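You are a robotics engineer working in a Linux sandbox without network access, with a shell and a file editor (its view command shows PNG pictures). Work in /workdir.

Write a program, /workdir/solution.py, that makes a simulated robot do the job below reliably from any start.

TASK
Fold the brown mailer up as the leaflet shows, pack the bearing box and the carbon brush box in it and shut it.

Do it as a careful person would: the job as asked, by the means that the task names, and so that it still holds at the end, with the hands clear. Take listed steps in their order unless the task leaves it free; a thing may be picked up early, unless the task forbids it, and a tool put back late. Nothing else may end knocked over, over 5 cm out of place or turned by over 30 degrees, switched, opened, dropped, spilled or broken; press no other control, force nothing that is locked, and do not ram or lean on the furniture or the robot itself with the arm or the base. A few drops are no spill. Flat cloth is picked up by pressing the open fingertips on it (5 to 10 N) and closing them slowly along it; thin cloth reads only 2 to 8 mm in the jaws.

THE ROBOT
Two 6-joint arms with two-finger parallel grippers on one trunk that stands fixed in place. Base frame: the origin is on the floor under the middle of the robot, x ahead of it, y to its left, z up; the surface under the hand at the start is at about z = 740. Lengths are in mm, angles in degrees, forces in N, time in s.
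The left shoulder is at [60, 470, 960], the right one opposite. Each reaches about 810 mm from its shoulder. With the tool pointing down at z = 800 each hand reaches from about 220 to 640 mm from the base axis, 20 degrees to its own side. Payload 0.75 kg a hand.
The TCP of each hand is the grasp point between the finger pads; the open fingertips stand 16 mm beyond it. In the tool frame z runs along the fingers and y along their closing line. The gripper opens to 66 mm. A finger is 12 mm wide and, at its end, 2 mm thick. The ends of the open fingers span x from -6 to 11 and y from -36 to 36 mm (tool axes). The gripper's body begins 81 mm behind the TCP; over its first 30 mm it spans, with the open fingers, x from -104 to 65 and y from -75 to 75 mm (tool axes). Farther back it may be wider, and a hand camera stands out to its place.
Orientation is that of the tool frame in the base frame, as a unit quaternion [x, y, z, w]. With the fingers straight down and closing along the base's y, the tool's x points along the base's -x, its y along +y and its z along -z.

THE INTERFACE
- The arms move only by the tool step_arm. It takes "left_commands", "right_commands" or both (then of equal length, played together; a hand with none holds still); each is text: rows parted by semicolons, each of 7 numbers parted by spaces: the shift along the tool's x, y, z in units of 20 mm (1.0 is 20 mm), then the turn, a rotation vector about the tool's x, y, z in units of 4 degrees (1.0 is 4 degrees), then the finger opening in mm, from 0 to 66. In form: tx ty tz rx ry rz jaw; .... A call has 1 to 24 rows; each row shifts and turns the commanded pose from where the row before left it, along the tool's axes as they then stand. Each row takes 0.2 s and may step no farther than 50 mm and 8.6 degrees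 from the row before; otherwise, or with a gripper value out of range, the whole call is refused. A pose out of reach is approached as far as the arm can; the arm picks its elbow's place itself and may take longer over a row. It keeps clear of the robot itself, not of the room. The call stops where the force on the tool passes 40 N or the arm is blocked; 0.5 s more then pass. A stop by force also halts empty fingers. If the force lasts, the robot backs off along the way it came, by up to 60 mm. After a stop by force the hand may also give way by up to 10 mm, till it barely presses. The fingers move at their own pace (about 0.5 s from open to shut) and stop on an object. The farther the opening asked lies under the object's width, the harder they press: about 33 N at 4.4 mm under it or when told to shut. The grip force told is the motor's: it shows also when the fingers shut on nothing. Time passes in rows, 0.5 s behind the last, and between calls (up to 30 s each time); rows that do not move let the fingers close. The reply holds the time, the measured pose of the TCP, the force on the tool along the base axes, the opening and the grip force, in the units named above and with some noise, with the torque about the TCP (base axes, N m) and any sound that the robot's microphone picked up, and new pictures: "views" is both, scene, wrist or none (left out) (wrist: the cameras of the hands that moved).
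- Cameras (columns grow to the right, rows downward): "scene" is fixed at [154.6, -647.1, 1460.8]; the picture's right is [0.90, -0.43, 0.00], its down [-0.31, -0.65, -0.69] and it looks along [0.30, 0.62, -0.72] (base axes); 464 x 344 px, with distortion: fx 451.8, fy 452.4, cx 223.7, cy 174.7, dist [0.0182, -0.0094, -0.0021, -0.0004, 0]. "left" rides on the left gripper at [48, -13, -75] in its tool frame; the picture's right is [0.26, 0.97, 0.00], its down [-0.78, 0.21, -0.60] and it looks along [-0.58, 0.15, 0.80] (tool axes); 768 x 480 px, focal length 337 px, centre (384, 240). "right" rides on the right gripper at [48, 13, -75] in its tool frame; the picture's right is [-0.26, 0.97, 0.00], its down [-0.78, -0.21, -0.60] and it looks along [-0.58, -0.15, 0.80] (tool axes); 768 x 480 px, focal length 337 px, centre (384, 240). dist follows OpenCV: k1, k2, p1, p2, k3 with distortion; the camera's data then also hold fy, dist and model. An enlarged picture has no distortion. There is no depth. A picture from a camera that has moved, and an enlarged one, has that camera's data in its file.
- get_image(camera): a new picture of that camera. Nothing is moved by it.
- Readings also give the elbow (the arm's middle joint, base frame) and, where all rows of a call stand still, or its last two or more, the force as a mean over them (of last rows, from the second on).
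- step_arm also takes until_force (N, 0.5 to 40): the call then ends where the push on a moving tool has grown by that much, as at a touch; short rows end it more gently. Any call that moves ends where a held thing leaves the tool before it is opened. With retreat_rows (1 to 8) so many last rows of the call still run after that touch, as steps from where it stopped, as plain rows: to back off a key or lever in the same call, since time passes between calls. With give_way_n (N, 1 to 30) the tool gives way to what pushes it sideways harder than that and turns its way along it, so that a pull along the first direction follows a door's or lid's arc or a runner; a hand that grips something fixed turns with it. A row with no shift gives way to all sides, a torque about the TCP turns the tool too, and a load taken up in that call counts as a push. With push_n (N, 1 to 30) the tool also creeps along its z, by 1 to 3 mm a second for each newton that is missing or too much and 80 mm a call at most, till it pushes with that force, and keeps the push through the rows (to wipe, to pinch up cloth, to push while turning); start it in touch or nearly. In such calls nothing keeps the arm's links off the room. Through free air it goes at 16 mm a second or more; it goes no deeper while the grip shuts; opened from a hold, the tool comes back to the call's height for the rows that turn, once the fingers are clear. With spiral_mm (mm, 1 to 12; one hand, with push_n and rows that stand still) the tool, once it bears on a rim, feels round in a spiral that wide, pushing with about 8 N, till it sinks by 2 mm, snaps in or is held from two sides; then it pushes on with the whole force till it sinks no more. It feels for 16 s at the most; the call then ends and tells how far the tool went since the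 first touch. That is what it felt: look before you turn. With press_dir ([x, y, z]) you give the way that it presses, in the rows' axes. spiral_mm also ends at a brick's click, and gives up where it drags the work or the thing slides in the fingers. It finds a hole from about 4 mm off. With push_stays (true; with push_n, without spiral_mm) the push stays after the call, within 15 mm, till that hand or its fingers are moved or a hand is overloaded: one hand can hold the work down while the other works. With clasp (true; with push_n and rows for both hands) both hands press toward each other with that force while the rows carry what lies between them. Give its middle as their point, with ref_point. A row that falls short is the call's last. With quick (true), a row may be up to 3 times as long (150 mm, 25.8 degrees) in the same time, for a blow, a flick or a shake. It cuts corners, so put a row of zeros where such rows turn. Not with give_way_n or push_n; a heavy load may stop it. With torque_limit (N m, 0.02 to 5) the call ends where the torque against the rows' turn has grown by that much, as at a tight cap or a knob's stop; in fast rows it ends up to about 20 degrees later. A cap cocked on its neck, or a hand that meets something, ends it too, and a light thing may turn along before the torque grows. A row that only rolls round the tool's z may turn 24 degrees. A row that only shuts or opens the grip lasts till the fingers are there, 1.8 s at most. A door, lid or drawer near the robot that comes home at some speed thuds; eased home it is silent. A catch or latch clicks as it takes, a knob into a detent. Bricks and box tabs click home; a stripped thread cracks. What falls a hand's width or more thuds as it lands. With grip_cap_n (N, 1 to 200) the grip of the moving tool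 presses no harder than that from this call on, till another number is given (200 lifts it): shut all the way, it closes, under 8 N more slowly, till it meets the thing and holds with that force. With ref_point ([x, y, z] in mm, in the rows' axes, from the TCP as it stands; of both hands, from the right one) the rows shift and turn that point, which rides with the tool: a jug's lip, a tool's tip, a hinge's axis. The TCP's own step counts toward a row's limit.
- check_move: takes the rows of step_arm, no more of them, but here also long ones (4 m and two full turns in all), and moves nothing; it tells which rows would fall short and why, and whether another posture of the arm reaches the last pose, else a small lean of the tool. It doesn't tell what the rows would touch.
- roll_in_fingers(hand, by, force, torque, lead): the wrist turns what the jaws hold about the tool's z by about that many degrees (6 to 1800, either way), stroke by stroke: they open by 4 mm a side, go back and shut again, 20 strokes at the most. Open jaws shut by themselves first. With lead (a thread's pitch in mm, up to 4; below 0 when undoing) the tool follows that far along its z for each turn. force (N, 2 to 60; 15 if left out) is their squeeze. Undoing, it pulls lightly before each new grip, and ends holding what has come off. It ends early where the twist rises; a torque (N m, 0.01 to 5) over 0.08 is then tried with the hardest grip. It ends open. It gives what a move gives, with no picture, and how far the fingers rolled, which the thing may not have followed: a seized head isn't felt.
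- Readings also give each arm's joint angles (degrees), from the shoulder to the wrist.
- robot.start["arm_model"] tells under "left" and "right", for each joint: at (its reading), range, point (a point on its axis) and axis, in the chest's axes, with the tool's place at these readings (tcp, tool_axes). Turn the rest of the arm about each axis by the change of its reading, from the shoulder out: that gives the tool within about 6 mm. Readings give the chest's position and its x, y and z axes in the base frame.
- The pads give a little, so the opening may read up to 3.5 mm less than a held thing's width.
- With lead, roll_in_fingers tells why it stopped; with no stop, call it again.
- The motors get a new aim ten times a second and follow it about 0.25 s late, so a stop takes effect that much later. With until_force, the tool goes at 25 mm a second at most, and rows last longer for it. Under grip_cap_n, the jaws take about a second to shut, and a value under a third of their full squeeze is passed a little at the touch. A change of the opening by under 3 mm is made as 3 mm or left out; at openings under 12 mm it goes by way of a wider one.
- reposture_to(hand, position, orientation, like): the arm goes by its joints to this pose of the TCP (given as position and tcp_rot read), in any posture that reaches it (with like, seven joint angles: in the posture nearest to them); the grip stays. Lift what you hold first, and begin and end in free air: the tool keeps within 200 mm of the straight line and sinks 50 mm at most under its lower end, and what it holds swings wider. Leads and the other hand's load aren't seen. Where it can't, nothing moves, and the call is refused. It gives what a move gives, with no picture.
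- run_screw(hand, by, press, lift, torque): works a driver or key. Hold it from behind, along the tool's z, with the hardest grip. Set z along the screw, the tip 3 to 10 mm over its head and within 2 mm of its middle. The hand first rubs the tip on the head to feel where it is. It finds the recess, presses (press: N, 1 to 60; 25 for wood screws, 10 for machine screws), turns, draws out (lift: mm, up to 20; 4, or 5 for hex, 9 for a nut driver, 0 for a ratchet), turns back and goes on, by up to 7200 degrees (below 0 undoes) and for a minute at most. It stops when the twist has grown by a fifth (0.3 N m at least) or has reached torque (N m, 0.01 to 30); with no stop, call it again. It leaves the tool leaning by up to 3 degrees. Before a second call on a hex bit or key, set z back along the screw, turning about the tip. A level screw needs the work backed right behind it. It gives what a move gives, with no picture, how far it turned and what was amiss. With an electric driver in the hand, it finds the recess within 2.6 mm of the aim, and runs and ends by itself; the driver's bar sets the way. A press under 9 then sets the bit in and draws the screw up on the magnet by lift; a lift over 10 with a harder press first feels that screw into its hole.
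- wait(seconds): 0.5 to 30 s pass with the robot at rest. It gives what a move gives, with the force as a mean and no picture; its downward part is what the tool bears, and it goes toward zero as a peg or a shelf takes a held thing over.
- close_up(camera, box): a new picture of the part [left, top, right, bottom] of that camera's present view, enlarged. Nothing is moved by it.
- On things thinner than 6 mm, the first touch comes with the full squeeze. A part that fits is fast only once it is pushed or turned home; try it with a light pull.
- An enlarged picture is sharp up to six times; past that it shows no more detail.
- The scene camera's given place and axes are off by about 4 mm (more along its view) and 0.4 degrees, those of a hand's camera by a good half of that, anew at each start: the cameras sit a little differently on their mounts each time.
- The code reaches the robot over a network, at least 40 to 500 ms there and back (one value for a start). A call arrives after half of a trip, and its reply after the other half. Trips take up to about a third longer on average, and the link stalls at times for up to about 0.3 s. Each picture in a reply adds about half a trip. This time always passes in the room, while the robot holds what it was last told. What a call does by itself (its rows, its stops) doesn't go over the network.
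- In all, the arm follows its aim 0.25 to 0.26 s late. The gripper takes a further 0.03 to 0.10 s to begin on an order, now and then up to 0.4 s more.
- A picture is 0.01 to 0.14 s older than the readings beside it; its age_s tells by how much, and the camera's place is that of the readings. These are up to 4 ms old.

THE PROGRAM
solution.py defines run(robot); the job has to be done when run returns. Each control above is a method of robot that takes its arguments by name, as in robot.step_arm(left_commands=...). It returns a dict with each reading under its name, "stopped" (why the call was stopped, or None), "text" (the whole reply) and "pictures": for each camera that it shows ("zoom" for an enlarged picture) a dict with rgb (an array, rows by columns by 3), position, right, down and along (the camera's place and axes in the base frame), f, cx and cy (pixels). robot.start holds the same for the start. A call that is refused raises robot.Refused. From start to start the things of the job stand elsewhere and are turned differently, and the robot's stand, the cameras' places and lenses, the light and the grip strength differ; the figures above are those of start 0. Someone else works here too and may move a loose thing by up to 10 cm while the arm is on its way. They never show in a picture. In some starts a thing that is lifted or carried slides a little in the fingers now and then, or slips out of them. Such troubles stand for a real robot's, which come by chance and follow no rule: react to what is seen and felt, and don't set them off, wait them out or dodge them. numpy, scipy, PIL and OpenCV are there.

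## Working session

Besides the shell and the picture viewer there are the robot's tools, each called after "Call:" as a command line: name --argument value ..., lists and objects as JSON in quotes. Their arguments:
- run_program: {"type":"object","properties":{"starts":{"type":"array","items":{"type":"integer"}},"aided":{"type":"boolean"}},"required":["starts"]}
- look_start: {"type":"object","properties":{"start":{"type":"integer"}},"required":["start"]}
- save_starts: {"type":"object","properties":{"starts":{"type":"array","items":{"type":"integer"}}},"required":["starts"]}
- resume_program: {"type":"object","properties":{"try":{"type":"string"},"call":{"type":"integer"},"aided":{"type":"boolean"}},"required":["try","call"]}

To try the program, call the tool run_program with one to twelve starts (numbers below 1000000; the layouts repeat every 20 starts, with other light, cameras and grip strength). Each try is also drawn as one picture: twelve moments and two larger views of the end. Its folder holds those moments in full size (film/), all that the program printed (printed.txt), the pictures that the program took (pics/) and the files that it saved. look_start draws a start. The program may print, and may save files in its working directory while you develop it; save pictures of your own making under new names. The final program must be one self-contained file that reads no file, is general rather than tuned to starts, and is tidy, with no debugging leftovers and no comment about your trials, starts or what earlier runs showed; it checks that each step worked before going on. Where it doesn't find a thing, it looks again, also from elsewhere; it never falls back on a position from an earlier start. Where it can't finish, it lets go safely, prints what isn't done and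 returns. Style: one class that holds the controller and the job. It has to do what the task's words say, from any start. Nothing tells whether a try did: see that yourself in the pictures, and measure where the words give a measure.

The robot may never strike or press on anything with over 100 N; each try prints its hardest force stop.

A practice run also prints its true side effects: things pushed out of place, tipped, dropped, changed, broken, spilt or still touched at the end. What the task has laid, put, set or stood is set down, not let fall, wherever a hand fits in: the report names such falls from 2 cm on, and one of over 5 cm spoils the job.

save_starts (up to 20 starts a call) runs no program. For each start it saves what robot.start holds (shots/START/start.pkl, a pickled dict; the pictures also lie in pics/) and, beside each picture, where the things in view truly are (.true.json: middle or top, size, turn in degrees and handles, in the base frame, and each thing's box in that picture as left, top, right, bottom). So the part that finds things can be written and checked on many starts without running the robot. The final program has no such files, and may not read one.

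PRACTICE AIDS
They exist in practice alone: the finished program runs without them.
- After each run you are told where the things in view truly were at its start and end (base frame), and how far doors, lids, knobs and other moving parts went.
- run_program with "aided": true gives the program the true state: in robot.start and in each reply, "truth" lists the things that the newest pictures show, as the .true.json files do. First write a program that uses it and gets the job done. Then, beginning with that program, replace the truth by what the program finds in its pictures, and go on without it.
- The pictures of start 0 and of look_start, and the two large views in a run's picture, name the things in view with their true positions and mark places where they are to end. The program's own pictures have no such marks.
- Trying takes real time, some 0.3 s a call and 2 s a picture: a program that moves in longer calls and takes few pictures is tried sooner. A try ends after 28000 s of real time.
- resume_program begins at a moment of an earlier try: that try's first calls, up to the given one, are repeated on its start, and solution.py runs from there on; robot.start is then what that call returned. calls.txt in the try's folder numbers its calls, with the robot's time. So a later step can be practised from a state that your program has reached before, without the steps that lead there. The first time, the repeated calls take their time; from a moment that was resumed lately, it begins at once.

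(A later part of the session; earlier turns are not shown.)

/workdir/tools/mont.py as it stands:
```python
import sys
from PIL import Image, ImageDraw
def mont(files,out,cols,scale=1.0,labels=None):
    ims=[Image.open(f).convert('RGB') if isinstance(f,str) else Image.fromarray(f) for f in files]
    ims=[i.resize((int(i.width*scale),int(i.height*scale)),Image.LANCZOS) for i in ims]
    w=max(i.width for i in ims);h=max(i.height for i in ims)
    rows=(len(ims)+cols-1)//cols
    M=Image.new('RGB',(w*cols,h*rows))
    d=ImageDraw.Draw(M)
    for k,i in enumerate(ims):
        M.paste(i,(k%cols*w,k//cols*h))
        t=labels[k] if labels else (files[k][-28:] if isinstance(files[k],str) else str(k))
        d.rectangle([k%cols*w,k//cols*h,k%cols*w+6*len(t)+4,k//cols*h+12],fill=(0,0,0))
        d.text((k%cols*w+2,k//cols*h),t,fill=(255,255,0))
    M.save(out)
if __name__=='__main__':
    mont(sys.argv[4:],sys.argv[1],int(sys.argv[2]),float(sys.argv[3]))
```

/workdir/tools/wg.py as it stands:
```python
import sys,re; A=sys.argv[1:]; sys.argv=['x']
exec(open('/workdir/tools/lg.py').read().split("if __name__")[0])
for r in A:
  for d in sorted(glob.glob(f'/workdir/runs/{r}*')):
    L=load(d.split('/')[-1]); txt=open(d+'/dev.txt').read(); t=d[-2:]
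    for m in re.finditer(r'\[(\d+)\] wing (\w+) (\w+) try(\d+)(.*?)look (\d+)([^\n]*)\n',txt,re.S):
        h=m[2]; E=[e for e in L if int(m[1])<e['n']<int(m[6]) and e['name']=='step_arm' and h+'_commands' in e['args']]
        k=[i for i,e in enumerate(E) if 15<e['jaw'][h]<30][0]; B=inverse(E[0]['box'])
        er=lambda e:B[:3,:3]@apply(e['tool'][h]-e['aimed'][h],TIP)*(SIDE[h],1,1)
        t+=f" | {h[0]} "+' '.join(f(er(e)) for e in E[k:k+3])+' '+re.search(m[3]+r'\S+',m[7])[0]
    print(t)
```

```bash
cd /workdir && for s in 82 84; do echo == $s; awk '/\] wing/,0' runs/091_start$s/dev.txt | grep -v peek | cut -c1-260; done; echo; for s in 103 105 108 111 102 106 79 80 81 82 83 84; do echo -n "$s: "; grep peek runs/091_start$s/dev.txt | grep -oE " (L|B)-?[0-9]+" | sort -u | tr -d '\n'; echo; done; python3 tools/wg.py 091 | head -40
```

```text
== 82
[735] wing right rw try0
  look 789 t1322 (377,-9,-88) off(0.1,-1.5,0.5) rw84/91
[789] wing left lw try0
  look 843 t1408 (377,-10,-88) off(0.1,-1.7,0.5) lw92/88 rw84/91
[843] shut L T try0
  look 877 t1472 (387,-4,-82) off(-0.3,-1.2,0.6) L53/? T51/51 rw84/91
[877] shut L T try1
  look 912 t1535 (397,0,-76) off(-1.2,-0.7,0.7) L54/? T51/51 rw83/91
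[912] shut L T try2
  look 944 t1592 (401,5,-74) off(-0.5,-1.0,0.6) L82/? T82/? rw84/91
PRINT The mailer is folded, packed and shut.
cpu 30 time 1592.2 calls 944
== 84
[862] wing right rw try0
  look 916 t1563 (378,0,-88) off(-1.0,0.3,0.5) rw100/90
[916] wing left lw try0
  look 968 t1651 (377,-0,-88) off(-1.2,-0.4,0.6) lw77/85 rw100/90
[968] shut L T try0
  look 1003 t1716 (366,-1,-95) off(-0.3,0.7,0.0) L54/? T53/? lw77/88 rw100/90
[1003] shut L T try1
  look 1037 t1777 (377,0,-88) off(0.1,0.6,0.8) L54/? T51/? lw77/88 rw100/90
[1037] shut L T try2
  look 1070 t1838 (384,3,-84) off(-0.3,1.0,0.7) L83/? T90/? lw77/89 rw100/90
PRINT The mailer is folded, packed and shut.
cpu 34 time 1837.6 calls 1070

103:  B89 B90 B91 L-0 L-2 L1
105:  B89 B90 B91 L-0 L-1 L-2 L0 L1
108:  B89 B90 B91 L-0 L-1 L-2 L0 L1
111:  B89 B90 B91 L-0 L-1 L-2 L0 L1
102:  B89 B90 B91 L-0 L-1 L-2 L0 L1
106:  B90 B91 L-0 L-1 L-2 L0 L1 L2
79:  B90 B91 L-0 L-1 L-2 L0 L1 L2
80:  B89 B90 B91 L-0 L-1 L-2 L0 L1
81:  B89 B90 B91 L-0 L-1 L-2 L0 L1 L2
82:  B89 B90 B91 L-0 L-1 L-2 L0 L1
83:  B89 B90 B91 L-0 L-1 L-2 L0 L1
84:  B89 B90 B91 L-0 L-1 L-2 L0 L1 L2
02 | r (2,1,1) (1,3,2) (1,2,2) rw89/88 | l (1,2,2) (2,1,0) (1,0,-1) lw93/90
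03 | r (2,2,0) (2,3,-1) (1,1,-1) rw83/87 | l (2,2,-1) (2,2,-1) (1,1,-0) lw91/88
05 | r (3,2,-0) (3,2,-1) (4,2,-1) rw88/87 | l (1,2,1) (1,2,-2) (1,0,-2) lw88/88
06 | r (1,3,-1) (2,4,-0) (2,1,-1) rw92/89 | l (1,1,-2) (1,1,-1) (1,-0,-1) lw86/87
08 | r (2,2,0) (3,3,0) (2,1,-1) rw84/90 | l (2,1,-0) (4,2,1) (1,1,0) lw89/86
11 | r (1,1,-0) (3,3,1) (1,1,-1) rw91/90 | l (0,2,1) (1,1,-0) (1,-0,-1) lw91/91
79 | r (1,1,0) (1,1,-1) (-0,-0,-1) rw93/90 | l (1,2,-0) (1,2,0) (1,1,-1) lw90/90
80 | r (3,2,-1) (2,2,-2) (2,1,-0) rw89/88 | l (2,2,-3) (4,3,-2) (2,1,-2) lw90/89
81 | r (1,1,1) (2,2,-0) (0,-0,-0) rw96/90 | l (1,1,-1) (1,2,-0) (2,1,-2) lw86/86
82 | r (2,2,0) (3,3,1) (1,2,1) rw84/91 | l (1,1,1) (1,1,-1) (1,-1,-2) lw92/88
83 | r (1,3,0) (3,3,-1) (1,0,-1) rw89/89 | l (1,2,1) (3,2,1) (1,2,0) lw94/89
84 | r (2,1,0) (2,2,-0) (2,1,-0) rw100/90 | l (2,2,1) (2,2,0) (1,1,-0) lw77/85
```

```bash
cd /workdir && cat src/3_arms.py
```

```text
# -------------------------------------------------------------------- the robot

class MailerPacker:
    """The controller of both arms and the job.

    A waypoint is a frame of the tool in the base frame, the opening that the jaws are told, and a force to push with.
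    """

    def __init__(self, robot):
        self.robot, self.reply, self.model = robot, dict(robot.start), {}
        chest = vec(0, 0, round(robot.start["chest position"][2]))
        for hand in HANDS:
            arm = robot.start["arm_model"][hand]
            self.model[hand] = dict(zero=np.array(arm["at"])[JOINTS], range=np.array(arm["range"])[JOINTS],
                                    points=np.array(arm["point"])[JOINTS] + chest, axes=[unit(arm["axis"][j]) for j in JOINTS],
                                    tool=frame(square(np.array(arm["tool_axes"]).T), arm["tcp"] + chest))
        self.errors = {hand: np.zeros(len(ARM_SPREAD)) for hand in HANDS}
        self.bias = {hand: np.zeros(6) for hand in HANDS}
        self.way = {hand: np.zeros(6) for hand in HANDS}
        self.jaw = {hand: 66.0 for hand in HANDS}
        self.command, self.goal, self.sprung, self.force = {}, {}, {}, {}
        self.halt()
        self.box, self.site, self.sites, self.lead, self.bench = on_bench(370, 0, -90), None, {}, None, []
        self.angles = dict.fromkeys(MAILER["panels"], 0.0)
        self.seen, self.rocked = dict(self.angles), False
        self.grey, self.views, self.parked, self.goods = {}, {}, {}, {}
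        self.calibrated, self.cleared, self.pressed, self.clicks, self.tries = False, set(), set(), 0, 0

    # ---------------------------------------------------------------- the arms' model

    def chain(self, hand, q, errors=None):
        """The tool's frame, the joints' axes and points on them: as the motors reckon, or with the arm's errors."""
        model, T, axes, points = self.model[hand], np.eye(4), np.zeros((6, 3)), np.zeros((6, 3))
        if errors is not None:
            q, middle = q + errors[:6], frame(p=(350, 0, 800))
            T = middle @ nudge(errors[6:12]) @ inverse(middle)
        for j, (axis, point) in enumerate(zip(model["axes"], model["points"])):
            if errors is not None and j in (2, 4):
                T = T @ frame(p=unit(point - model["points"][j // 2]) * errors[17 + j // 2])
            axes[j], points[j] = T[:3, :3] @ axis, apply(T, point)
            T = T @ about(axis, point, q[j] - model["zero"][j])
        return T @ model["tool"], axes, points

    def solve(self, hand, T, q, margin=6):
        """Joint readings near q that truly bring the tool to T and keep that margin from their stops, or None."""
        low, high = self.model[hand]["range"].T
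        for _ in range(40):
            now, axes, points = self.chain(hand, q, self.errors[hand])
            miss = np.r_[T[:3, 3] - now[:3, 3], 3 * turn_of(T[:3, :3] @ now[:3, :3].T)]
            if np.abs(miss).max() < 0.02:
                return q if np.all((q > low + margin) & (q < high - margin)) else None
            J = np.c_[np.radians(np.cross(axes, now[:3, 3] - points)), 3 * axes].T
            step = np.linalg.solve(J.T @ J + 1e-3 * np.eye(6), J.T @ miss)
            q = q + step * min(1, 15 / np.abs(step).max())
        return None

    def joints(self, hand):
        """The joint readings, sharpened by the finer reading of the tool's place."""
        q = np.array(self.reply[hand + "_joint angles"])[JOINTS]
        T, axes, points = self.chain(hand, q)
        J = np.radians(np.cross(axes, T[:3, 3] - points))
        return q + J @ np.linalg.solve(J.T @ J + 6 * np.eye(3), np.array(self.reply[hand + "_position"]) - T[:3, 3])

    def tool(self, hand):
        """Where the tool truly is."""
        return self.chain(hand, self.joints(hand), self.errors[hand])[0]

    def aimed(self, hand):
        """Where the tool was last meant to go."""
        return self.chain(hand, self.goal[hand], self.errors[hand])[0]

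    def eye(self, hand, q, errors):
        return self.chain(hand, q, errors)[0] @ nudge(errors[12:18]) @ MOUNT[hand]

    def order(self, hand, q, force):
        """Makes q the arm's goal; gives the command that brings it there against its weight, its friction and a push."""
        T, axes, points = self.chain(hand, q)

        def levers(at):
            return np.cross(axes, at - points) / 1000

        masses = (1.0, 1, points[1:3].mean(0)), (0.94, 2, points[2:5:2].mean(0)), (1.125, 5, apply(T, [-10, 0, -110]))
        weight = sum((np.arange(6) <= joint) * -9.81 * kg * levers(at)[:, 2] for kg, joint, at in masses)
        push = levers(apply(T, TIP)) @ force
        sprung = q + push / STIFFNESS
        self.way[hand] = np.clip(self.way[hand] + (sprung - self.sprung[hand]) / 0.06, -1, 1)
        self.goal[hand], self.sprung[hand], self.force[hand] = q, sprung, force
        friction = self.way[hand] * (FRICTION[0] + FRICTION[1] * np.abs(weight - push))
        reading = force + np.linalg.lstsq(np.c_[levers(apply(T, TIP)), axes], friction * STIFFNESS, rcond=0.01)[0][:3]
        excess = np.clip((np.linalg.norm(reading) - MOST_READING) / (np.linalg.norm(force) + 1e-9), 0, 0.5)
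        return self.chain(hand, sprung + friction - excess * push / STIFFNESS - SAG[0] - SAG[1] * weight - self.bias[hand])[0]

    # ---------------------------------------------------------------- moving

    def call(self, name, **arguments):
        reply = getattr(self.robot, name)(**arguments)
        self.reply.update(reply)
        self.clicks += str(reply.get("heard")).count("click")
        return reply

    def halt(self):
        """After a stop, both arms hold the pose that they are in."""
        for hand in HANDS:
            self.sprung[hand], self.way[hand] = self.joints(hand), np.zeros(6)
            self.command[hand] = self.order(hand, self.sprung[hand], NO_FORCE)

    def swing(self, hand, q):
        """Goes by the joints to q."""
        start, before = self.goal[hand], self.command[hand]
        T = self.command[hand] = self.order(hand, q, NO_FORCE)
        try:
            reply = self.call("reposture_to", hand=hand, position=T[:3, 3].tolist(), orientation=to_quaternion(T[:3, :3]).tolist(),
                              like=np.insert(q, 2, 0).tolist())
        except self.robot.Refused:
            self.command[hand] = before
            self.play({hand: [(row, self.jaw[hand], NO_FORCE) for row in np.linspace(start, q, int(np.abs(q - start).max() / 4) + 2)]})
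            return
        if reply["stopped"]:
            self.halt()
            raise Failed(f"the {hand} arm was stopped: {reply['stopped']}")

    def track(self, hand, waypoints, step):
        """Rows of joint readings, jaw and force along straight lines through the waypoints."""
        q, here, before, rows = self.goal[hand], self.aimed(hand), self.force[hand], []
        for T, jaw, force in waypoints:
            gap = offset_of(inverse(here) @ T)
            count = int(np.ceil(max(np.linalg.norm(gap[:3]) / step, np.linalg.norm(gap[3:]) / min(5.0, step * 0.6),
                                    np.linalg.norm(force - before) / 6, 1e-3)))
            for part in np.linspace(0, 1, count + 1)[1:]:
                after = self.solve(hand, blend(here, T, part), q, 2)
                if after is None or np.abs(after - q).max() > 60:
                    raise Failed(f"the {hand} hand can't reach {np.round(T[:3, 3])}")
                rows += [(row, jaw, before + (force - before) * part)
                         for row in np.linspace(q, after, int(np.abs(after - q).max() / 12) + 2)[1:]]
                q = after
            here, before = T, force
        return rows

    def play(self, tracks, gripping=False, patience=3, **options):
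        """Runs the tracks of one hand or both; when gripping, only as long as the hold lasts. Tells if they ran to their end."""
        texts, sources, commands = {hand: [] for hand in tracks}, [], []
        for k in range(max(map(len, tracks.values()))):
            orders = {}
            for hand, rows in tracks.items():
                q, self.jaw[hand], force = rows[min(k, len(rows) - 1)]
                orders[hand] = self.order(hand, q, force)
            gaps = np.array([offset_of(inverse(self.command[hand]) @ T) for hand, T in orders.items()])
            for left in range(int((np.linalg.norm(gaps.reshape(-1, 2, 3), axis=2) / (48, 8.2)).max()) + 1, 0, -1):
                for hand, T in orders.items():
                    after = blend(self.command[hand], T, 1 / left)
                    gap, self.command[hand] = offset_of(inverse(self.command[hand]) @ after), after
                    texts[hand].append(" ".join(f"{value:.5f}" for value in (*gap[:3] / 20, *gap[3:] / 4, self.jaw[hand])))
                sources.append(k)
                commands.append(dict(self.command))
        for k in range(0, len(sources), 24):
            reply = self.call("step_arm", **{hand + "_commands": ";".join(rows[k:k + 24]) for hand, rows in texts.items()}, **options)
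            if not reply["stopped"]:
                if "out of reach" in reply["text"]:
                    self.halt()
                    self.command = commands[:k + 24][-1]
                    raise Failed("a move was out of reach")
                continue
            holds = {hand: [(self.goal[hand], self.jaw[hand], self.force[hand])] for hand in set(HANDS) - set(tracks) if self.force[hand].any()}
            self.halt()
            if holds:
                self.play(holds)
            row, slipped = re.search(r"row (\d+)", reply["stopped"]), "left the tool" in reply["stopped"]
            if slipped and gripping:
                return False
            if not (row and patience and (slipped or any(f"({hand} hand)" in reply["stopped"] for hand in holds))):
                raise Failed(f"a move was stopped: {reply['stopped']}")
            done = sources[k + int(row[1]) - 1]
            return self.play({hand: rows[min(done, len(rows) - 1):] for hand, rows in tracks.items()}, gripping, patience - 1, **options)
        return True

    def move(self, hand, waypoints, step=25, stay=0, **options):
        """Moves a hand through the waypoints by so many mm a row, and stays at the last one for so many rows."""
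        rows = self.track(hand, waypoints, step)
        return self.play({hand: rows + rows[-1:] * stay}, **options)

    def sweep(self, hand, pose, keys, step=10):
        """Moves a hand through the waypoints that pose makes of rows of numbers, which pass evenly through the keys."""
        for a, b in zip(keys, keys[1:]):
            self.move(hand, [pose(*row) for row in np.linspace(a, b, 5)[1:]], step)

    def settle(self, hand):
        """In free air: learns the joints' bias and corrects until the fingertips are where they were meant to be."""
        goal = self.goal[hand]
        for _ in range(3):
            if np.linalg.norm(apply(self.tool(hand) - self.aimed(hand), TIP)) < 0.8:
                return
            q = self.sprung[hand] = self.joints(hand)
            self.bias[hand] = np.clip(self.bias[hand] + 0.3 * np.clip(q - goal, -0.3, 0.3), -0.25, 0.25)
            self.play({hand: [(goal, self.jaw[hand], NO_FORCE)]})

    def bear(self, hand, waypoint, weight, along=NO_FORCE, **options):
        """Goes to the waypoint bearing down with that weight, and corrects the push by what the last move felt."""
        push, felt = -self.force[hand][2], self.reply[hand + "_force"][2]
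        push = np.clip(push + 0.6 * (weight - felt), weight - 7, weight + 11) if push else 0.8 * weight
        return self.move(hand, [(*waypoint[:2], along - push * EZ)], 2.5, **options)

    def press(self, hand, waypoint, most):
        """Pushes down harder until the fingertips are as low as the waypoint."""
        T, jaw, force = waypoint
        for _ in range(5):
            high = apply(self.tool(hand) - T, TIP)[2]
            if high < 1 or force[2] <= -most:
                return
            force = vec(*force[:2], max(-most, force[2] - min(1.3 * high, 7)))
            self.move(hand, [(T, jaw, force)])

    def withdraw(self, hand):
        """Stops pushing, lifts the fingertips a little and draws them back."""
        here = self.aimed(hand), self.jaw[hand], NO_FORCE
        self.move(hand, [here, above(here, 12)], 5)
        self.move(hand, [above(here, 50, 70)])

    def grip(self, hand):
        """The width of what the jaws squeeze; 0 if they don't."""
        return self.reply[hand + "_grip_width"] if self.reply[hand + "_finger_force"] > 1.5 else 0

    # ---------------------------------------------------------------- finding ways

    def at(self, hand, tip, z, x, jaw=0.0, finger=None, force=NO_FORCE):
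        """Waypoint with a fingertip at tip, all in the mailer's frame; finger points to the side of the one that is meant."""
        mirror = vec(SIDE[hand], 1, 1)
        R = aim(mirror * z, mirror * x)
        point = TIP + (0 if finger is None else EY * np.sign(R[:, 1] @ (mirror * finger)) * jaw / 2)
        return self.box @ frame(R, mirror * tip - R @ point), jaw, self.box[:3, :3] @ (mirror * force)

    def point(self, hand, tip, azimuth, tilt, roll=0, force=NO_FORCE):
        """Waypoint with the shut fingertips at tip and the wrist toward azimuth; unrolled, the camera is underneath."""
        z = lean(azimuth, tilt)
        return self.at(hand, tip, z, turn(-z * roll) @ heading(azimuth, 90), force=force)

    def posture(self, hand, waypoints, margin=6):
        """Joint readings at the first waypoint from which the arm can pass through them all, or None."""
        T, side = waypoints[0][0], SIDE[hand]
        _, shoulder, elbow, _, wrist, _ = self.model[hand]["points"]
        upper, fore, line = np.linalg.norm(elbow - shoulder), np.linalg.norm(wrist - elbow), apply(T, WRIST) - shoulder
        length, level = min(np.linalg.norm(line), upper + fore - 1), unit(np.cross(EZ, line))
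        dip = np.arccos(min(1, (length ** 2 + fore ** 2 - upper ** 2) / (2 * length * fore)))
        forearm = turn(level * np.degrees(dip)) @ unit(line)
        hinge = unit(np.cross(forearm, T[:3, 2]))
        roll, pitch = side * angle_from(level, hinge, forearm), angle_from(forearm, T[:3, 2], hinge)
        spin = side * angle_from(hinge, T[:3, 1], T[:3, 2])
        for flip in (0, 180) if abs(roll) < 100 else (180, 0):
            q = first = self.solve(hand, T, vec(45, 30, 100, wrap(roll + flip), -pitch if flip else pitch, wrap(spin + flip)), margin)
            for waypoint in waypoints[1:]:
                q = None if q is None else self.solve(hand, waypoint[0], q, margin)
            if q is not None:
                return first
        return None

    def strain(self, hand, waypoints):
        """By how many mm the waypoints overstretch the arm or bring the gripper too near the robot's stand."""
        frames = [waypoint[0] for waypoint in waypoints]
        reach = max(np.linalg.norm((apply(T, WRIST) - self.model[hand]["points"][0])[:2]) for T in frames)
        return max(reach - 540, 16 - min((apply(T, BODY)[:, ::2] - STAND).max(1).min() for T in frames))

    def best_way(self, ways, course):
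        """Of the ways (hand first) to run a course, the one that strains the arm least."""
        for margin, way in product((6, 2.5), sorted(ways, key=lambda way: self.strain(way[0], course(*way)))):
            if self.posture(way[0], course(*way), margin) is not None:
                return way
        raise Failed("no hand can reach the work")

    def obstacles(self, hand):
        """Points on the mailer, as last seen and as it is expected, and points on the other arm."""
        T, _, joints = self.chain(OTHER[hand], self.goal[OTHER[hand]], self.errors[OTHER[hand]])
        return np.r_[apply(self.box, np.unique(np.r_[surface(self.seen), surface(self.angles)].round(), axis=0)),
                     apply(T, SHELL), np.linspace(joints[2], joints[4], 12)]

    def room(self, hand, q, points):
        """How far the arm at q keeps from what lies on the bench, and from each of the points."""
        T, _, joints = self.chain(hand, q, self.errors[hand])
        wrist, forearm, local = joints[4], joints[2] - joints[4], apply(inverse(T), points)[:, None]
        gripper = np.linalg.norm(local - np.clip(local, BLOCKS[:, ::2], BLOCKS[:, 1::2]), axis=2).min(1)
        along = np.clip((points - wrist) @ forearm / (forearm @ forearm), 0, 1)
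        arm = np.linalg.norm(points - wrist - along[:, None] * forearm, axis=1) - 40
        return np.r_[apply(T, SHELL)[:, 2].min() - TABLE - 30, np.minimum(gripper, arm)]

    def travel(self, hand, waypoints):
        """Swings to the first of the waypoints, if need be by way of places higher up and farther out, and sets the jaws."""
        start, goal, obstacles = self.goal[hand], self.posture(hand, waypoints), self.obstacles(hand)
        goal = self.posture(hand, waypoints, 2.5) if goal is None else goal
        if goal is None:
            raise Failed(f"the {hand} hand can't reach its work")
        need = np.minimum(28, np.minimum(self.room(hand, start, obstacles), self.room(hand, goal, obstacles)) - 4)

        def detours(q):
            T = self.chain(hand, q, self.errors[hand])[0]
            found = [self.solve(hand, frame(p=(x, -SIDE[hand] * y, z)) @ T, q)
                     for x, y, z in ((0, 0, 70), (-20, 100, 50), (-50, 50, 160), (-30, 210, 110))]
            return [[]] + [[q] for q in found if q is not None]

        def risk(route):
            legs = [np.linspace(a, b, int(np.abs(b - a).max() / 5) + 2) for a, b in zip([start] + route, route)]
            return sum(max(0, (need - self.room(hand, q, obstacles)).max()) ** 2 for q in np.concatenate(legs))

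        least, route = risk([goal]), [goal]
        if least > 4:
            for other in sorted((a + b + [goal] for a, b in product(detours(start), detours(goal))), key=len)[1:]:
                least, route = min((least, route), (risk(other), other), key=lambda found: found[0])
                if least <= 4:
                    break
        self.parked.pop(hand, None)
        for q in route:
            self.swing(hand, q)
        if self.jaw[hand] != waypoints[0][1]:
            self.move(hand, waypoints[:1], stay=2)
```

```bash
cd /workdir && for s in 103 105 108 111 102 106 79 80 81 82 83 84; do echo -n "$s: "; grep -A1 -E "\] tuck" runs/091_start$s/dev.txt | tail -1 | cut -c1-120; grep -A2 -E "\] shut" runs/091_start$s/dev.txt | grep look | cut -c1-120; done; grep -c "\] shut" runs/09[0]_*/dev.txt runs/08[5-8]_*/dev.txt 2>/dev/null | awk -F: '$2>1'; python3 tools/lg.py 091_start82 843 877 all | cut -c1-220
```

```text
103:    789  stopped in row 10 (right hand): the held thing left the tool; the commanded pose is now the measured one
  look 945 t1522 (383,-10,-86) off(0.1,-0.3,-0.0) L83/? T91/? li90/86 rw83/89
105:    1050  stopped in row 3 (right hand): the held thing left the tool; the commanded pose is now the measured one
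  look 1211 t1806 (381,-7,-88) off(0.4,-0.5,-0.5) L84/? T91/? lt98/90
108:    756  stopped in row 7 (right hand): the held thing left the tool; the commanded pose is now the measured one
  look 923 t1757 (382,5,-86) off(-0.3,0.5,-0.3) L84/? T91/? lt95/90 rt95/88 rw84/90
111:    795  stopped in row 11 (right hand): the held thing left the tool; the commanded pose is now the measured one
  look 952 t1643 (380,-8,-89) off(-0.0,-0.4,-0.7) L84/? T90/? lt100/88 li85/91 rt97/88
102:    754  stopped in row 8 (right hand): the held thing left the tool; the commanded pose is now the measured one
  look 915 t1495 (380,-17,-89) off(0.0,-0.6,0.9) L83/? T90/? lt97/88
106:    734  stopped in row 11 (right hand): the held thing left the tool; the commanded pose is now the measured one
  look 893 t1318 (377,-8,-88) off(0.2,-0.9,-0.4) L84/? T91/? rt98/93
79:    894  stopped in row 9 (right hand): the held thing left the tool; the commanded pose is now the measured one
  look 1055 t1516 (385,-9,-89) off(-0.6,-0.0,0.2) L84/? T91/? lt99/89 li85/90 rt98/88 ri86/91
80:    743  stopped in row 12 (right hand): the held thing left the tool; the commanded pose is now the measured one
  look 900 t1330 (381,-9,-87) off(0.0,0.3,-0.2) L83/? T92/? lt97/86 li88/93 rt96/85 ri90/94
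81:    732  stopped in row 10 (right hand): the held thing left the tool; the commanded pose is now the measured one
  look 890 t1332 (380,-5,-89) off(-1.3,0.5,0.2) L84/? T90/? lt98/90
82:    719  stopped in row 11 (right hand): the held thing left the tool; the commanded pose is now the measured one
  look 877 t1472 (387,-4,-82) off(-0.3,-1.2,0.6) L53/? T51/51 rw84/91
  look 912 t1535 (397,0,-76) off(-1.2,-0.7,0.7) L54/? T51/51 rw83/91
  look 944 t1592 (401,5,-74) off(-0.5,-1.0,0.6) L82/? T82/? rw84/91
83:    724  stopped in row 11 (right hand): the held thing left the tool; the commanded pose is now the measured one
  look 887 t1346 (380,-10,-87) off(0.5,-0.5,0.3) L82/? T93/? lw94/89
84:    846  stopped in row 10 (right hand): the held thing left the tool; the commanded pose is now the measured one
  look 1003 t1716 (366,-1,-95) off(-0.3,0.7,0.0) L54/? T53/? lw77/88 rw100/90
  look 1037 t1777 (377,0,-88) off(0.1,0.6,0.8) L54/? T51/? lw77/88 rw100/90
  look 1070 t1838 (384,3,-84) off(-0.3,1.0,0.7) L83/? T90/? lw77/89 rw100/90
runs/086_start58/dev.txt:2
runs/088_start60/dev.txt:2
runs/088_start66/dev.txt:2
844 1412 repo l(-137,-1,158) e(0.2,-0.8,-0.3) F(-2,-2,1) p(0,0,0) j66/64.4 g0 r(226,-42,266) e(1.5,0.2,-0.1) F(-1,2,-1) p(0,0,0) j66/65.9 g0  
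845 1414 step l(-136,-1,159) e(1.2,-0.8,0.2) F(-1,-1,1) p(0,0,0) j0/0.0 g19 r(227,-42,266) e(1.6,0.1,-0.0) F(-1,2,-0) p(0,0,0) j66/65.9 g0  
846 1416 step l(-88,-1,71) e(-0.4,-1.2,0.1) F(-2,-2,1) p(0,0,0) j0/0.0 g19 r(227,-43,265) e(1.6,-0.9,-1.1) F(0,1,-1) p(0,0,0) j66/65.9 g0  
849 1419 step l(-87,-0,60) e(0.6,-0.4,0.7) F(-2,-2,2) p(0,0,0) j0/0.0 g19 r(227,-43,265) e(1.6,-0.8,-0.7) F(-1,2,-1) p(0,0,0) j66/65.9 g0  
850 1420 step l(-88,-1,58) e(0.1,-0.7,-0.9) F(5,5,11) p(0,0,-10) j0/0.0 g19 r(227,-43,266) e(1.7,-0.9,-0.5) F(0,2,-2) p(0,0,0) j66/65.9 g0  
851 1423 repo l(-88,-1,58) e(-0.2,-0.9,-1.0) F(4,4,12) p(0,0,-10) j0/0.0 g19 r(5,89,221) e(0.5,-1.2,0.2) F(4,-5,-0) p(0,0,0) j66/65.9 g0  
852 1424 step l(-88,-1,58) e(-0.3,-0.9,-1.0) F(3,3,13) p(0,0,-10) j0/0.0 g19 r(5,90,221) e(-0.5,0.4,0.9) F(4,-4,-1) p(0,0,0) j34/33.7 g0  
853 1426 step l(-88,-1,58) e(-0.4,-1.0,-1.0) F(4,4,13) p(0,0,-10) j0/0.0 g19 r(5,90,151) e(-0.4,0.0,0.7) F(-1,1,2) p(0,0,0) j34/33.7 g0  
854 1429 step l(-88,-2,58) e(-0.3,-1.7,-0.9) F(3,1,13) p(0,0,-10) j0/0.0 g19 r(6,36,143) e(1.0,-0.4,-2.0) F(-5,7,-2) p(-0,-2,0) j34/33.3 g0  
855 1432 step l(-87,-3,58) e(0.6,-3.1,-1.0) F(1,2,12) p(0,0,-10) j0/0.0 g19 r(7,1,124) e(1.9,2.3,0.3) F(3,1,2) p(-0,-1,-1) j34/33.3 g0  
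856 1434 step l(-88,-3,58) e(0.5,-3.2,-1.0) F(3,3,12) p(0,0,-10) j0/0.0 g19 r(6,-38,115) e(0.8,-0.2,-0.8) F(-5,2,1) p(0,0,-2) j34/33.7 g0  
857 1436 step l(-88,-3,58) e(0.2,-3.0,-1.1) F(2,1,13) p(0,0,-10) j0/0.0 g19 r(6,-36,107) e(0.7,-1.8,1.0) F(-1,-2,3) p(0,2,-2) j34/34.4 g2  
858 1437 step l(-89,-2,58) e(-1.2,-1.9,-1.3) F(1,2,10) p(0,0,-10) j0/0.0 g19 r(8,-22,105) e(2.8,4.4,3.2) F(-2,-2,3) p(0,5,-2) j29/29.2 g2  
859 1439 step l(-89,-2,58) e(-1.3,-1.9,-1.3) F(0,2,14) p(0,0,-10) j0/0.0 g19 r(8,-29,89) e(3.4,3.8,0.7) F(0,-4,4) p(0,5,-2) j29/29.2 g1  
860 1440 step l(-89,-2,58) e(-1.5,-1.8,-1.4) F(1,2,13) p(0,0,-10) j0/0.0 g19 r(9,-34,75) e(4.0,2.5,-0.6) F(0,-4,3) p(0,5,-3) j29/29.2 g1  
861 1443 step l(-89,-2,58) e(-1.5,-1.9,-1.4) F(0,2,14) p(0,0,-10) j0/0.0 g19 r(8,-49,69) e(3.0,1.8,-2.2) F(2,-0,0) p(0,0,-4) j52/52.5 g1  
862 1445 step l(-89,-2,58) e(-1.5,-2.0,-1.4) F(1,2,13) p(0,0,-10) j0/0.0 g19 r(8,-55,63) e(2.8,0.5,-2.7) F(3,-2,2) p(0,0,-5) j56/55.9 g0  
863 1447 step l(-90,-2,58) e(-1.6,-1.9,-1.5) F(2,2,13) p(0,0,-10) j0/0.0 g19 r(7,-54,62) e(2.0,0.9,4.9) F(10,-6,14) p(0,0,-7) j56/54.8 g0  
864 1448 step l(-86,-1,73) e(1.9,-1.2,2.4) F(1,0,-2) p(0,0,0) j0/0.0 g20 r(7,-54,61) e(1.6,1.4,4.7) F(7,-6,13) p(0,0,-7) j56/55.1 g0  
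865 1450 step l(-137,-1,160) e(0.5,-0.6,1.2) F(3,3,-2) p(0,0,0) j0/0.0 g19 r(7,-53,61) e(1.6,1.5,4.5) F(7,-5,12) p(0,0,-7) j56/55.1 g0  
866 1454 wait l(-138,-1,160) e(-0.3,-1.4,1.2) F(2,2,-1) p(0,0,0) j0/0.0 g19 r(6,-53,61) e(1.3,1.6,4.5) F(6,-4,12) p(0,0,-7) j56/54.8 g0  
867 1456 step l(-138,-2,160) e(-0.6,-1.5,1.3) F(2,2,-1) p(0,0,0) j0/0.0 g19 r(5,-53,74) e(-0.3,2.0,2.0) F(0,-0,-2) p(0,0,0) j56/55.5 g0  
868 1458 step l(-138,-2,160) e(-0.7,-1.7,1.4) F(1,3,-1) p(0,0,0) j0/0.0 g19 r(5,-56,146) e(0.4,0.6,-0.4) F(1,1,-2) p(0,0,0) j56/55.5 g0  
869 1462 repo l(-229,-25,267) e(-0.1,-0.3,0.9) F(0,3,-1) p(0,0,0) j0/0.0 g20 r(5,-55,148) e(-0.4,1.2,1.7) F(-2,3,-2) p(0,0,0) j56/55.5 g0  
870 1463 step l(-229,-26,269) e(-0.7,-2.0,2.5) F(1,1,-1) p(0,0,0) j66/65.9 g0 r(5,-56,149) e(-0.4,0.9,2.3) F(-2,1,-0) p(0,0,0) j56/55.5 g0  
871 1465 repo l(-230,-27,268) e(-0.8,-2.3,2.3) F(2,2,-1) p(0,0,0) j66/65.9 g0 r(5,-56,217) e(-0.4,0.3,0.2) F(-0,0,-3) p(0,0,0) j56/55.5 g0  
872 1467 repo l(-230,-27,268) e(-0.9,-2.6,2.2) F(1,1,-1) p(0,0,0) j66/65.9 g0 r(226,-43,266) e(-0.1,-0.1,-0.4) F(-1,4,-1) p(0,0,0) j56/55.5 g0  
873 1469 step l(-230,-27,268) e(-1.0,-2.9,2.1) F(-0,1,-0) p(0,0,0) j66/65.9 g0 r(227,-42,266) e(0.7,0.4,-0.3) F(-0,3,-0) p(0,0,0) j66/65.5 g0  
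```

```bash
cd /workdir && cat tools/lg.py; ls runs/091_start82/my | tail -30; ls runs/091_start82/film
```

```text
"""lg.py RUNFOLDER from to : per call, for hands that moved: tip in mailer frame, miss, force felt, push, jaw, width, grip"""
import sys,pickle,glob
exec(open('/workdir/src/1_head.py').read())
def load(run):
    d=(glob.glob(f'/workdir/runs/{run}') or glob.glob(f'/workdir/runs/{run}*'))[0]; L=[]
    with open(d+'/log.pkl','rb') as f:
        while True:
            try: L.append(pickle.load(f))
            except EOFError: return L
def f(v,n=0): return '('+','.join(f'{x:.{n}f}' for x in v)+')'
if __name__=='__main__':
  for e in load(sys.argv[1]):
    if int(sys.argv[2])<=e['n']<=int(sys.argv[3]) and (e['name'] not in('get_image','close_up','wait') or e['args'].get('seconds',0)>1):
        r=e['reply']; B=inverse(e['box']); t=f"{e['n']} {r['time_s']:.0f} {e['name'][:4]}"
        for h in HANDS:
            if h+'_commands' in e['args'] or e['args'].get('hand')==h or (len(sys.argv)>4 and e['name']!='get_image'):
                t+=f" {h[0]}{f(apply(B@e['tool'][h],TIP))} e{f(B[:3,:3]@apply(e['tool'][h]-e['aimed'][h],TIP),1)} F{f(B[:3,:3]@r[h+'_force'])} p{f(B[:3,:3]@e['force'][h])} j{e['jaw'][h]:.0f}/{r[h+'_grip_width']:.1f} g{r[h+'_finger_force']:.0f}"
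        print(t,(r.get('stopped') or '')[:50],r.get('heard') or '')
0823_zoom.jpg
0823_zoom.pkl
0825_zoom.jpg
0825_zoom.pkl
0827_zoom.jpg
0827_zoom.pkl
0829_zoom.jpg
0829_zoom.pkl
0841_left.jpg
0841_left.pkl
0843_right.jpg
0843_right.pkl
0848_right.jpg
0848_right.pkl
0875_left.jpg
0875_left.pkl
0877_right.jpg
0877_right.pkl
0882_right.jpg
0882_right.pkl
0910_left.jpg
0910_left.pkl
0912_right.jpg
0912_right.pkl
0917_right.jpg
0917_right.pkl
0942_left.jpg
0942_left.pkl
0944_right.jpg
0944_right.pkl
00_0s.png
01_48s.png
02_94s.png
03_153s.png
04_242s.png
05_378s.png
06_577s.png
07_717s.png
08_888s.png
09_1094s.png
10_1349s.png
11_1593s.png
```

```bash
cd /workdir && ls runs/091_start84/my | grep jpg | tail -9; python3 tools/mont.py view/m.png 3 0.8 runs/091_start82/my/0843_right.jpg runs/091_start82/my/0875_left.jpg runs/091_start82/my/0877_right.jpg runs/091_start84/my/0968_right.jpg runs/091_start84/my/1001_left.jpg runs/091_start84/my/1003_right.jpg; for r in 82:854:864 84:979:991 84:1014:1025 84:1047:1058 83:864:875; do IFS=: read s a b <<< "$r"; echo == $s; python3 tools/lg.py 091_start$s $a $b | cut -c1-120; done
```

```text
0973_right.jpg
1001_left.jpg
1003_right.jpg
1008_right.jpg
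1035_left.jpg
1037_right.jpg
1042_right.jpg
1068_left.jpg
1070_right.jpg
== 82
854 1429 step r(6,36,143) e(1.0,-0.4,-2.0) F(-5,7,-2) p(-0,-2,0) j34/33.3 g0  
855 1432 step r(7,1,124) e(1.9,2.3,0.3) F(3,1,2) p(-0,-1,-1) j34/33.3 g0  
856 1434 step r(6,-38,115) e(0.8,-0.2,-0.8) F(-5,2,1) p(0,0,-2) j34/33.7 g0  
857 1436 step r(6,-36,107) e(0.7,-1.8,1.0) F(-1,-2,3) p(0,2,-2) j34/34.4 g2  
858 1437 step r(8,-22,105) e(2.8,4.4,3.2) F(-2,-2,3) p(0,5,-2) j29/29.2 g2  
859 1439 step r(8,-29,89) e(3.4,3.8,0.7) F(0,-4,4) p(0,5,-2) j29/29.2 g1  
860 1440 step r(9,-34,75) e(4.0,2.5,-0.6) F(0,-4,3) p(0,5,-3) j29/29.2 g1  
861 1443 step r(8,-49,69) e(3.0,1.8,-2.2) F(2,-0,0) p(0,0,-4) j52/52.5 g1  
862 1445 step r(8,-55,63) e(2.8,0.5,-2.7) F(3,-2,2) p(0,0,-5) j56/55.9 g0  
863 1447 step r(7,-54,62) e(2.0,0.9,4.9) F(10,-6,14) p(0,0,-7) j56/54.8 g0  
864 1448 step l(-86,-1,73) e(1.9,-1.2,2.4) F(1,0,-2) p(0,0,0) j0/0.0 g20  
== 84
979 1669 step r(4,89,151) e(-0.5,-1.4,0.6) F(-1,1,2) p(0,0,0) j34/33.5 g0  
980 1673 step r(6,35,145) e(1.1,-1.1,0.1) F(-4,6,-2) p(-0,-2,0) j34/33.5 g0  
981 1675 step r(5,0,125) e(-0.0,1.1,1.4) F(1,1,1) p(-0,-1,-1) j34/33.5 g0  
982 1678 step r(7,-35,116) e(2.5,2.4,-0.3) F(-4,4,1) p(0,0,-2) j34/33.5 g0  
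983 1679 step r(7,-31,109) e(1.7,2.8,2.5) F(-4,3,1) p(0,2,-2) j34/33.5 g0  
984 1681 step r(9,-17,105) e(4.4,8.9,3.8) F(-4,2,2) p(0,5,-2) j29/28.5 g0  
985 1683 step r(9,-25,90) e(4.3,7.8,1.9) F(-1,1,4) p(0,5,-2) j29/28.5 g0  
986 1685 step r(11,-28,77) e(5.9,8.1,0.8) F(-2,1,4) p(0,5,-3) j29/28.5 g0  
987 1687 step r(7,-51,73) e(1.9,-0.5,1.7) F(4,-2,2) p(0,0,-4) j52/51.9 g0  
988 1690 step r(7,-57,64) e(2.4,-2.0,-2.0) F(4,-2,3) p(0,0,-5) j56/54.6 g0  
989 1692 step r(6,-57,62) e(1.5,-2.2,5.1) F(10,-8,14) p(0,0,-7) j56/56.2 g0  
990 1694 step l(-89,2,72) e(-1.2,2.2,1.2) F(1,0,-2) p(0,0,0) j0/0.0 g26  
991 1696 step l(-138,1,158) e(-0.8,0.8,-0.1) F(3,3,-1) p(0,0,0) j0/0.0 g27  
== 84
1014 1734 step r(5,4,130) e(-0.3,-1.0,0.3) F(-0,0,1) p(0,0,0) j34/33.9 g0  
1015 1736 step r(5,-5,123) e(0.0,-3.7,-0.6) F(5,-2,0) p(-0,-1,-1) j34/33.9 g0  
1016 1738 step r(7,-39,112) e(1.9,-1.1,-3.6) F(-5,3,-1) p(0,0,-2) j34/33.9 g0  
1017 1740 step r(7,-35,105) e(1.6,-0.8,-1.0) F(-4,-2,1) p(0,2,-2) j34/34.3 g1  
1018 1742 step r(9,-21,101) e(4.0,5.3,-0.1) F(-1,-2,3) p(0,5,-2) j29/29.2 g1  
1019 1743 step r(9,-26,90) e(4.0,6.5,2.0) F(0,-3,3) p(0,5,-2) j29/29.2 g2  
1020 1745 step r(7,-27,88) e(2.2,9.2,12.2) F(6,-4,14) p(0,5,-3) j29/31.2 g8  
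1021 1748 step r(8,-50,68) e(3.0,0.6,-3.0) F(0,1,-1) p(0,0,-4) j52/51.9 g0  
1022 1750 step r(8,-55,64) e(2.7,-0.3,-2.0) F(5,-2,3) p(0,0,-5) j56/55.0 g0  
1023 1752 step r(7,-55,62) e(2.4,-0.3,5.6) F(11,-6,14) p(0,0,-7) j56/54.6 g0  
1024 1753 step l(-89,1,71) e(-0.5,0.7,0.4) F(0,1,-2) p(0,0,0) j0/0.0 g24  
1025 1755 step l(-138,0,158) e(-0.5,0.2,-0.7) F(2,4,-1) p(0,0,0) j0/0.0 g24  
== 84
1047 1796 step r(6,5,199) e(0.7,-0.1,-0.4) F(3,-3,-1) p(0,0,0) j34/33.9 g0  
1048 1798 step r(5,3,130) e(0.0,-1.8,0.1) F(-1,1,2) p(0,0,0) j34/33.9 g0  
1049 1799 step r(5,-5,122) e(0.5,-3.9,-2.2) F(5,-4,-1) p(0,-1,-1) j34/33.9 g0  
1050 1802 step r(7,-39,113) e(1.7,-1.1,-3.4) F(-5,4,-0) p(0,0,-2) j34/33.9 g0  
1051 1803 step r(7,-34,105) e(1.8,-0.7,-1.5) F(-3,1,-1) p(-0,2,-2) j34/34.3 g1  
1052 1805 step r(8,-23,102) e(2.8,3.1,0.9) F(-2,-3,2) p(0,5,-2) j29/28.5 g1  
1053 1806 step r(8,-29,88) e(3.0,3.1,0.0) F(-1,-4,3) p(0,5,-2) j29/28.1 g0  
1054 1808 step r(8,-33,75) e(3.4,3.0,-1.2) F(-0,-3,2) p(0,5,-3) j29/28.1 g1  
1055 1811 step r(8,-50,68) e(3.1,0.9,-2.9) F(3,-1,-0) p(0,0,-4) j52/52.3 g1  
1056 1813 step r(8,-55,63) e(2.6,-0.2,-2.9) F(3,-2,2) p(0,0,-5) j56/55.8 g0  
1057 1815 step r(8,-56,55) e(2.7,-1.2,-1.6) F(5,-3,6) p(0,0,-7) j56/55.4 g0  
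1058 1817 step l(-88,0,72) e(0.5,0.0,0.6) F(1,1,-3) p(0,0,0) j0/0.0 g26  
== 83
864 1306 step r(5,37,144) e(0.3,0.4,-0.9) F(-3,7,-1) p(0,-2,0) j34/33.6 g0  
865 1308 step r(6,-0,123) e(1.0,0.9,-1.1) F(-1,2,2) p(0,-1,-1) j34/33.6 g0  
866 1311 step r(5,-36,116) e(-0.2,1.5,0.5) F(-5,5,0) p(0,0,-2) j34/34.0 g1  
867 1312 step r(5,-32,108) e(-0.1,1.6,2.1) F(-3,1,1) p(-0,2,-2) j34/34.2 g0  
868 1314 step r(5,-22,107) e(0.1,4.0,5.3) F(-4,-0,3) p(-0,5,-2) j29/28.9 g1  
869 1316 step r(5,-28,93) e(-0.1,4.4,4.8) F(-3,-3,4) p(-0,5,-2) j29/29.4 g2  
870 1317 step r(5,-33,79) e(0.2,3.0,3.1) F(-2,-2,5) p(-0,5,-3) j29/29.8 g4  
871 1319 step r(8,-49,70) e(2.8,1.9,-0.8) F(4,-1,3) p(0,0,-4) j52/52.2 g1  
872 1321 step r(7,-55,64) e(2.4,0.2,-1.7) F(3,-2,3) p(0,0,-5) j56/55.3 g0  
873 1323 step r(7,-55,55) e(2.5,-0.0,-1.8) F(6,-4,6) p(0,0,-7) j56/54.7 g0  
874 1325 step l(-88,-0,70) e(-0.1,-0.0,-0.8) F(0,-0,-2) p(0,0,0) j0/0.0 g23  
875 1326 step l(-137,1,159) e(0.1,0.9,0.1) F(3,3,-2) p(0,0,0) j0/0.0 g23  
```

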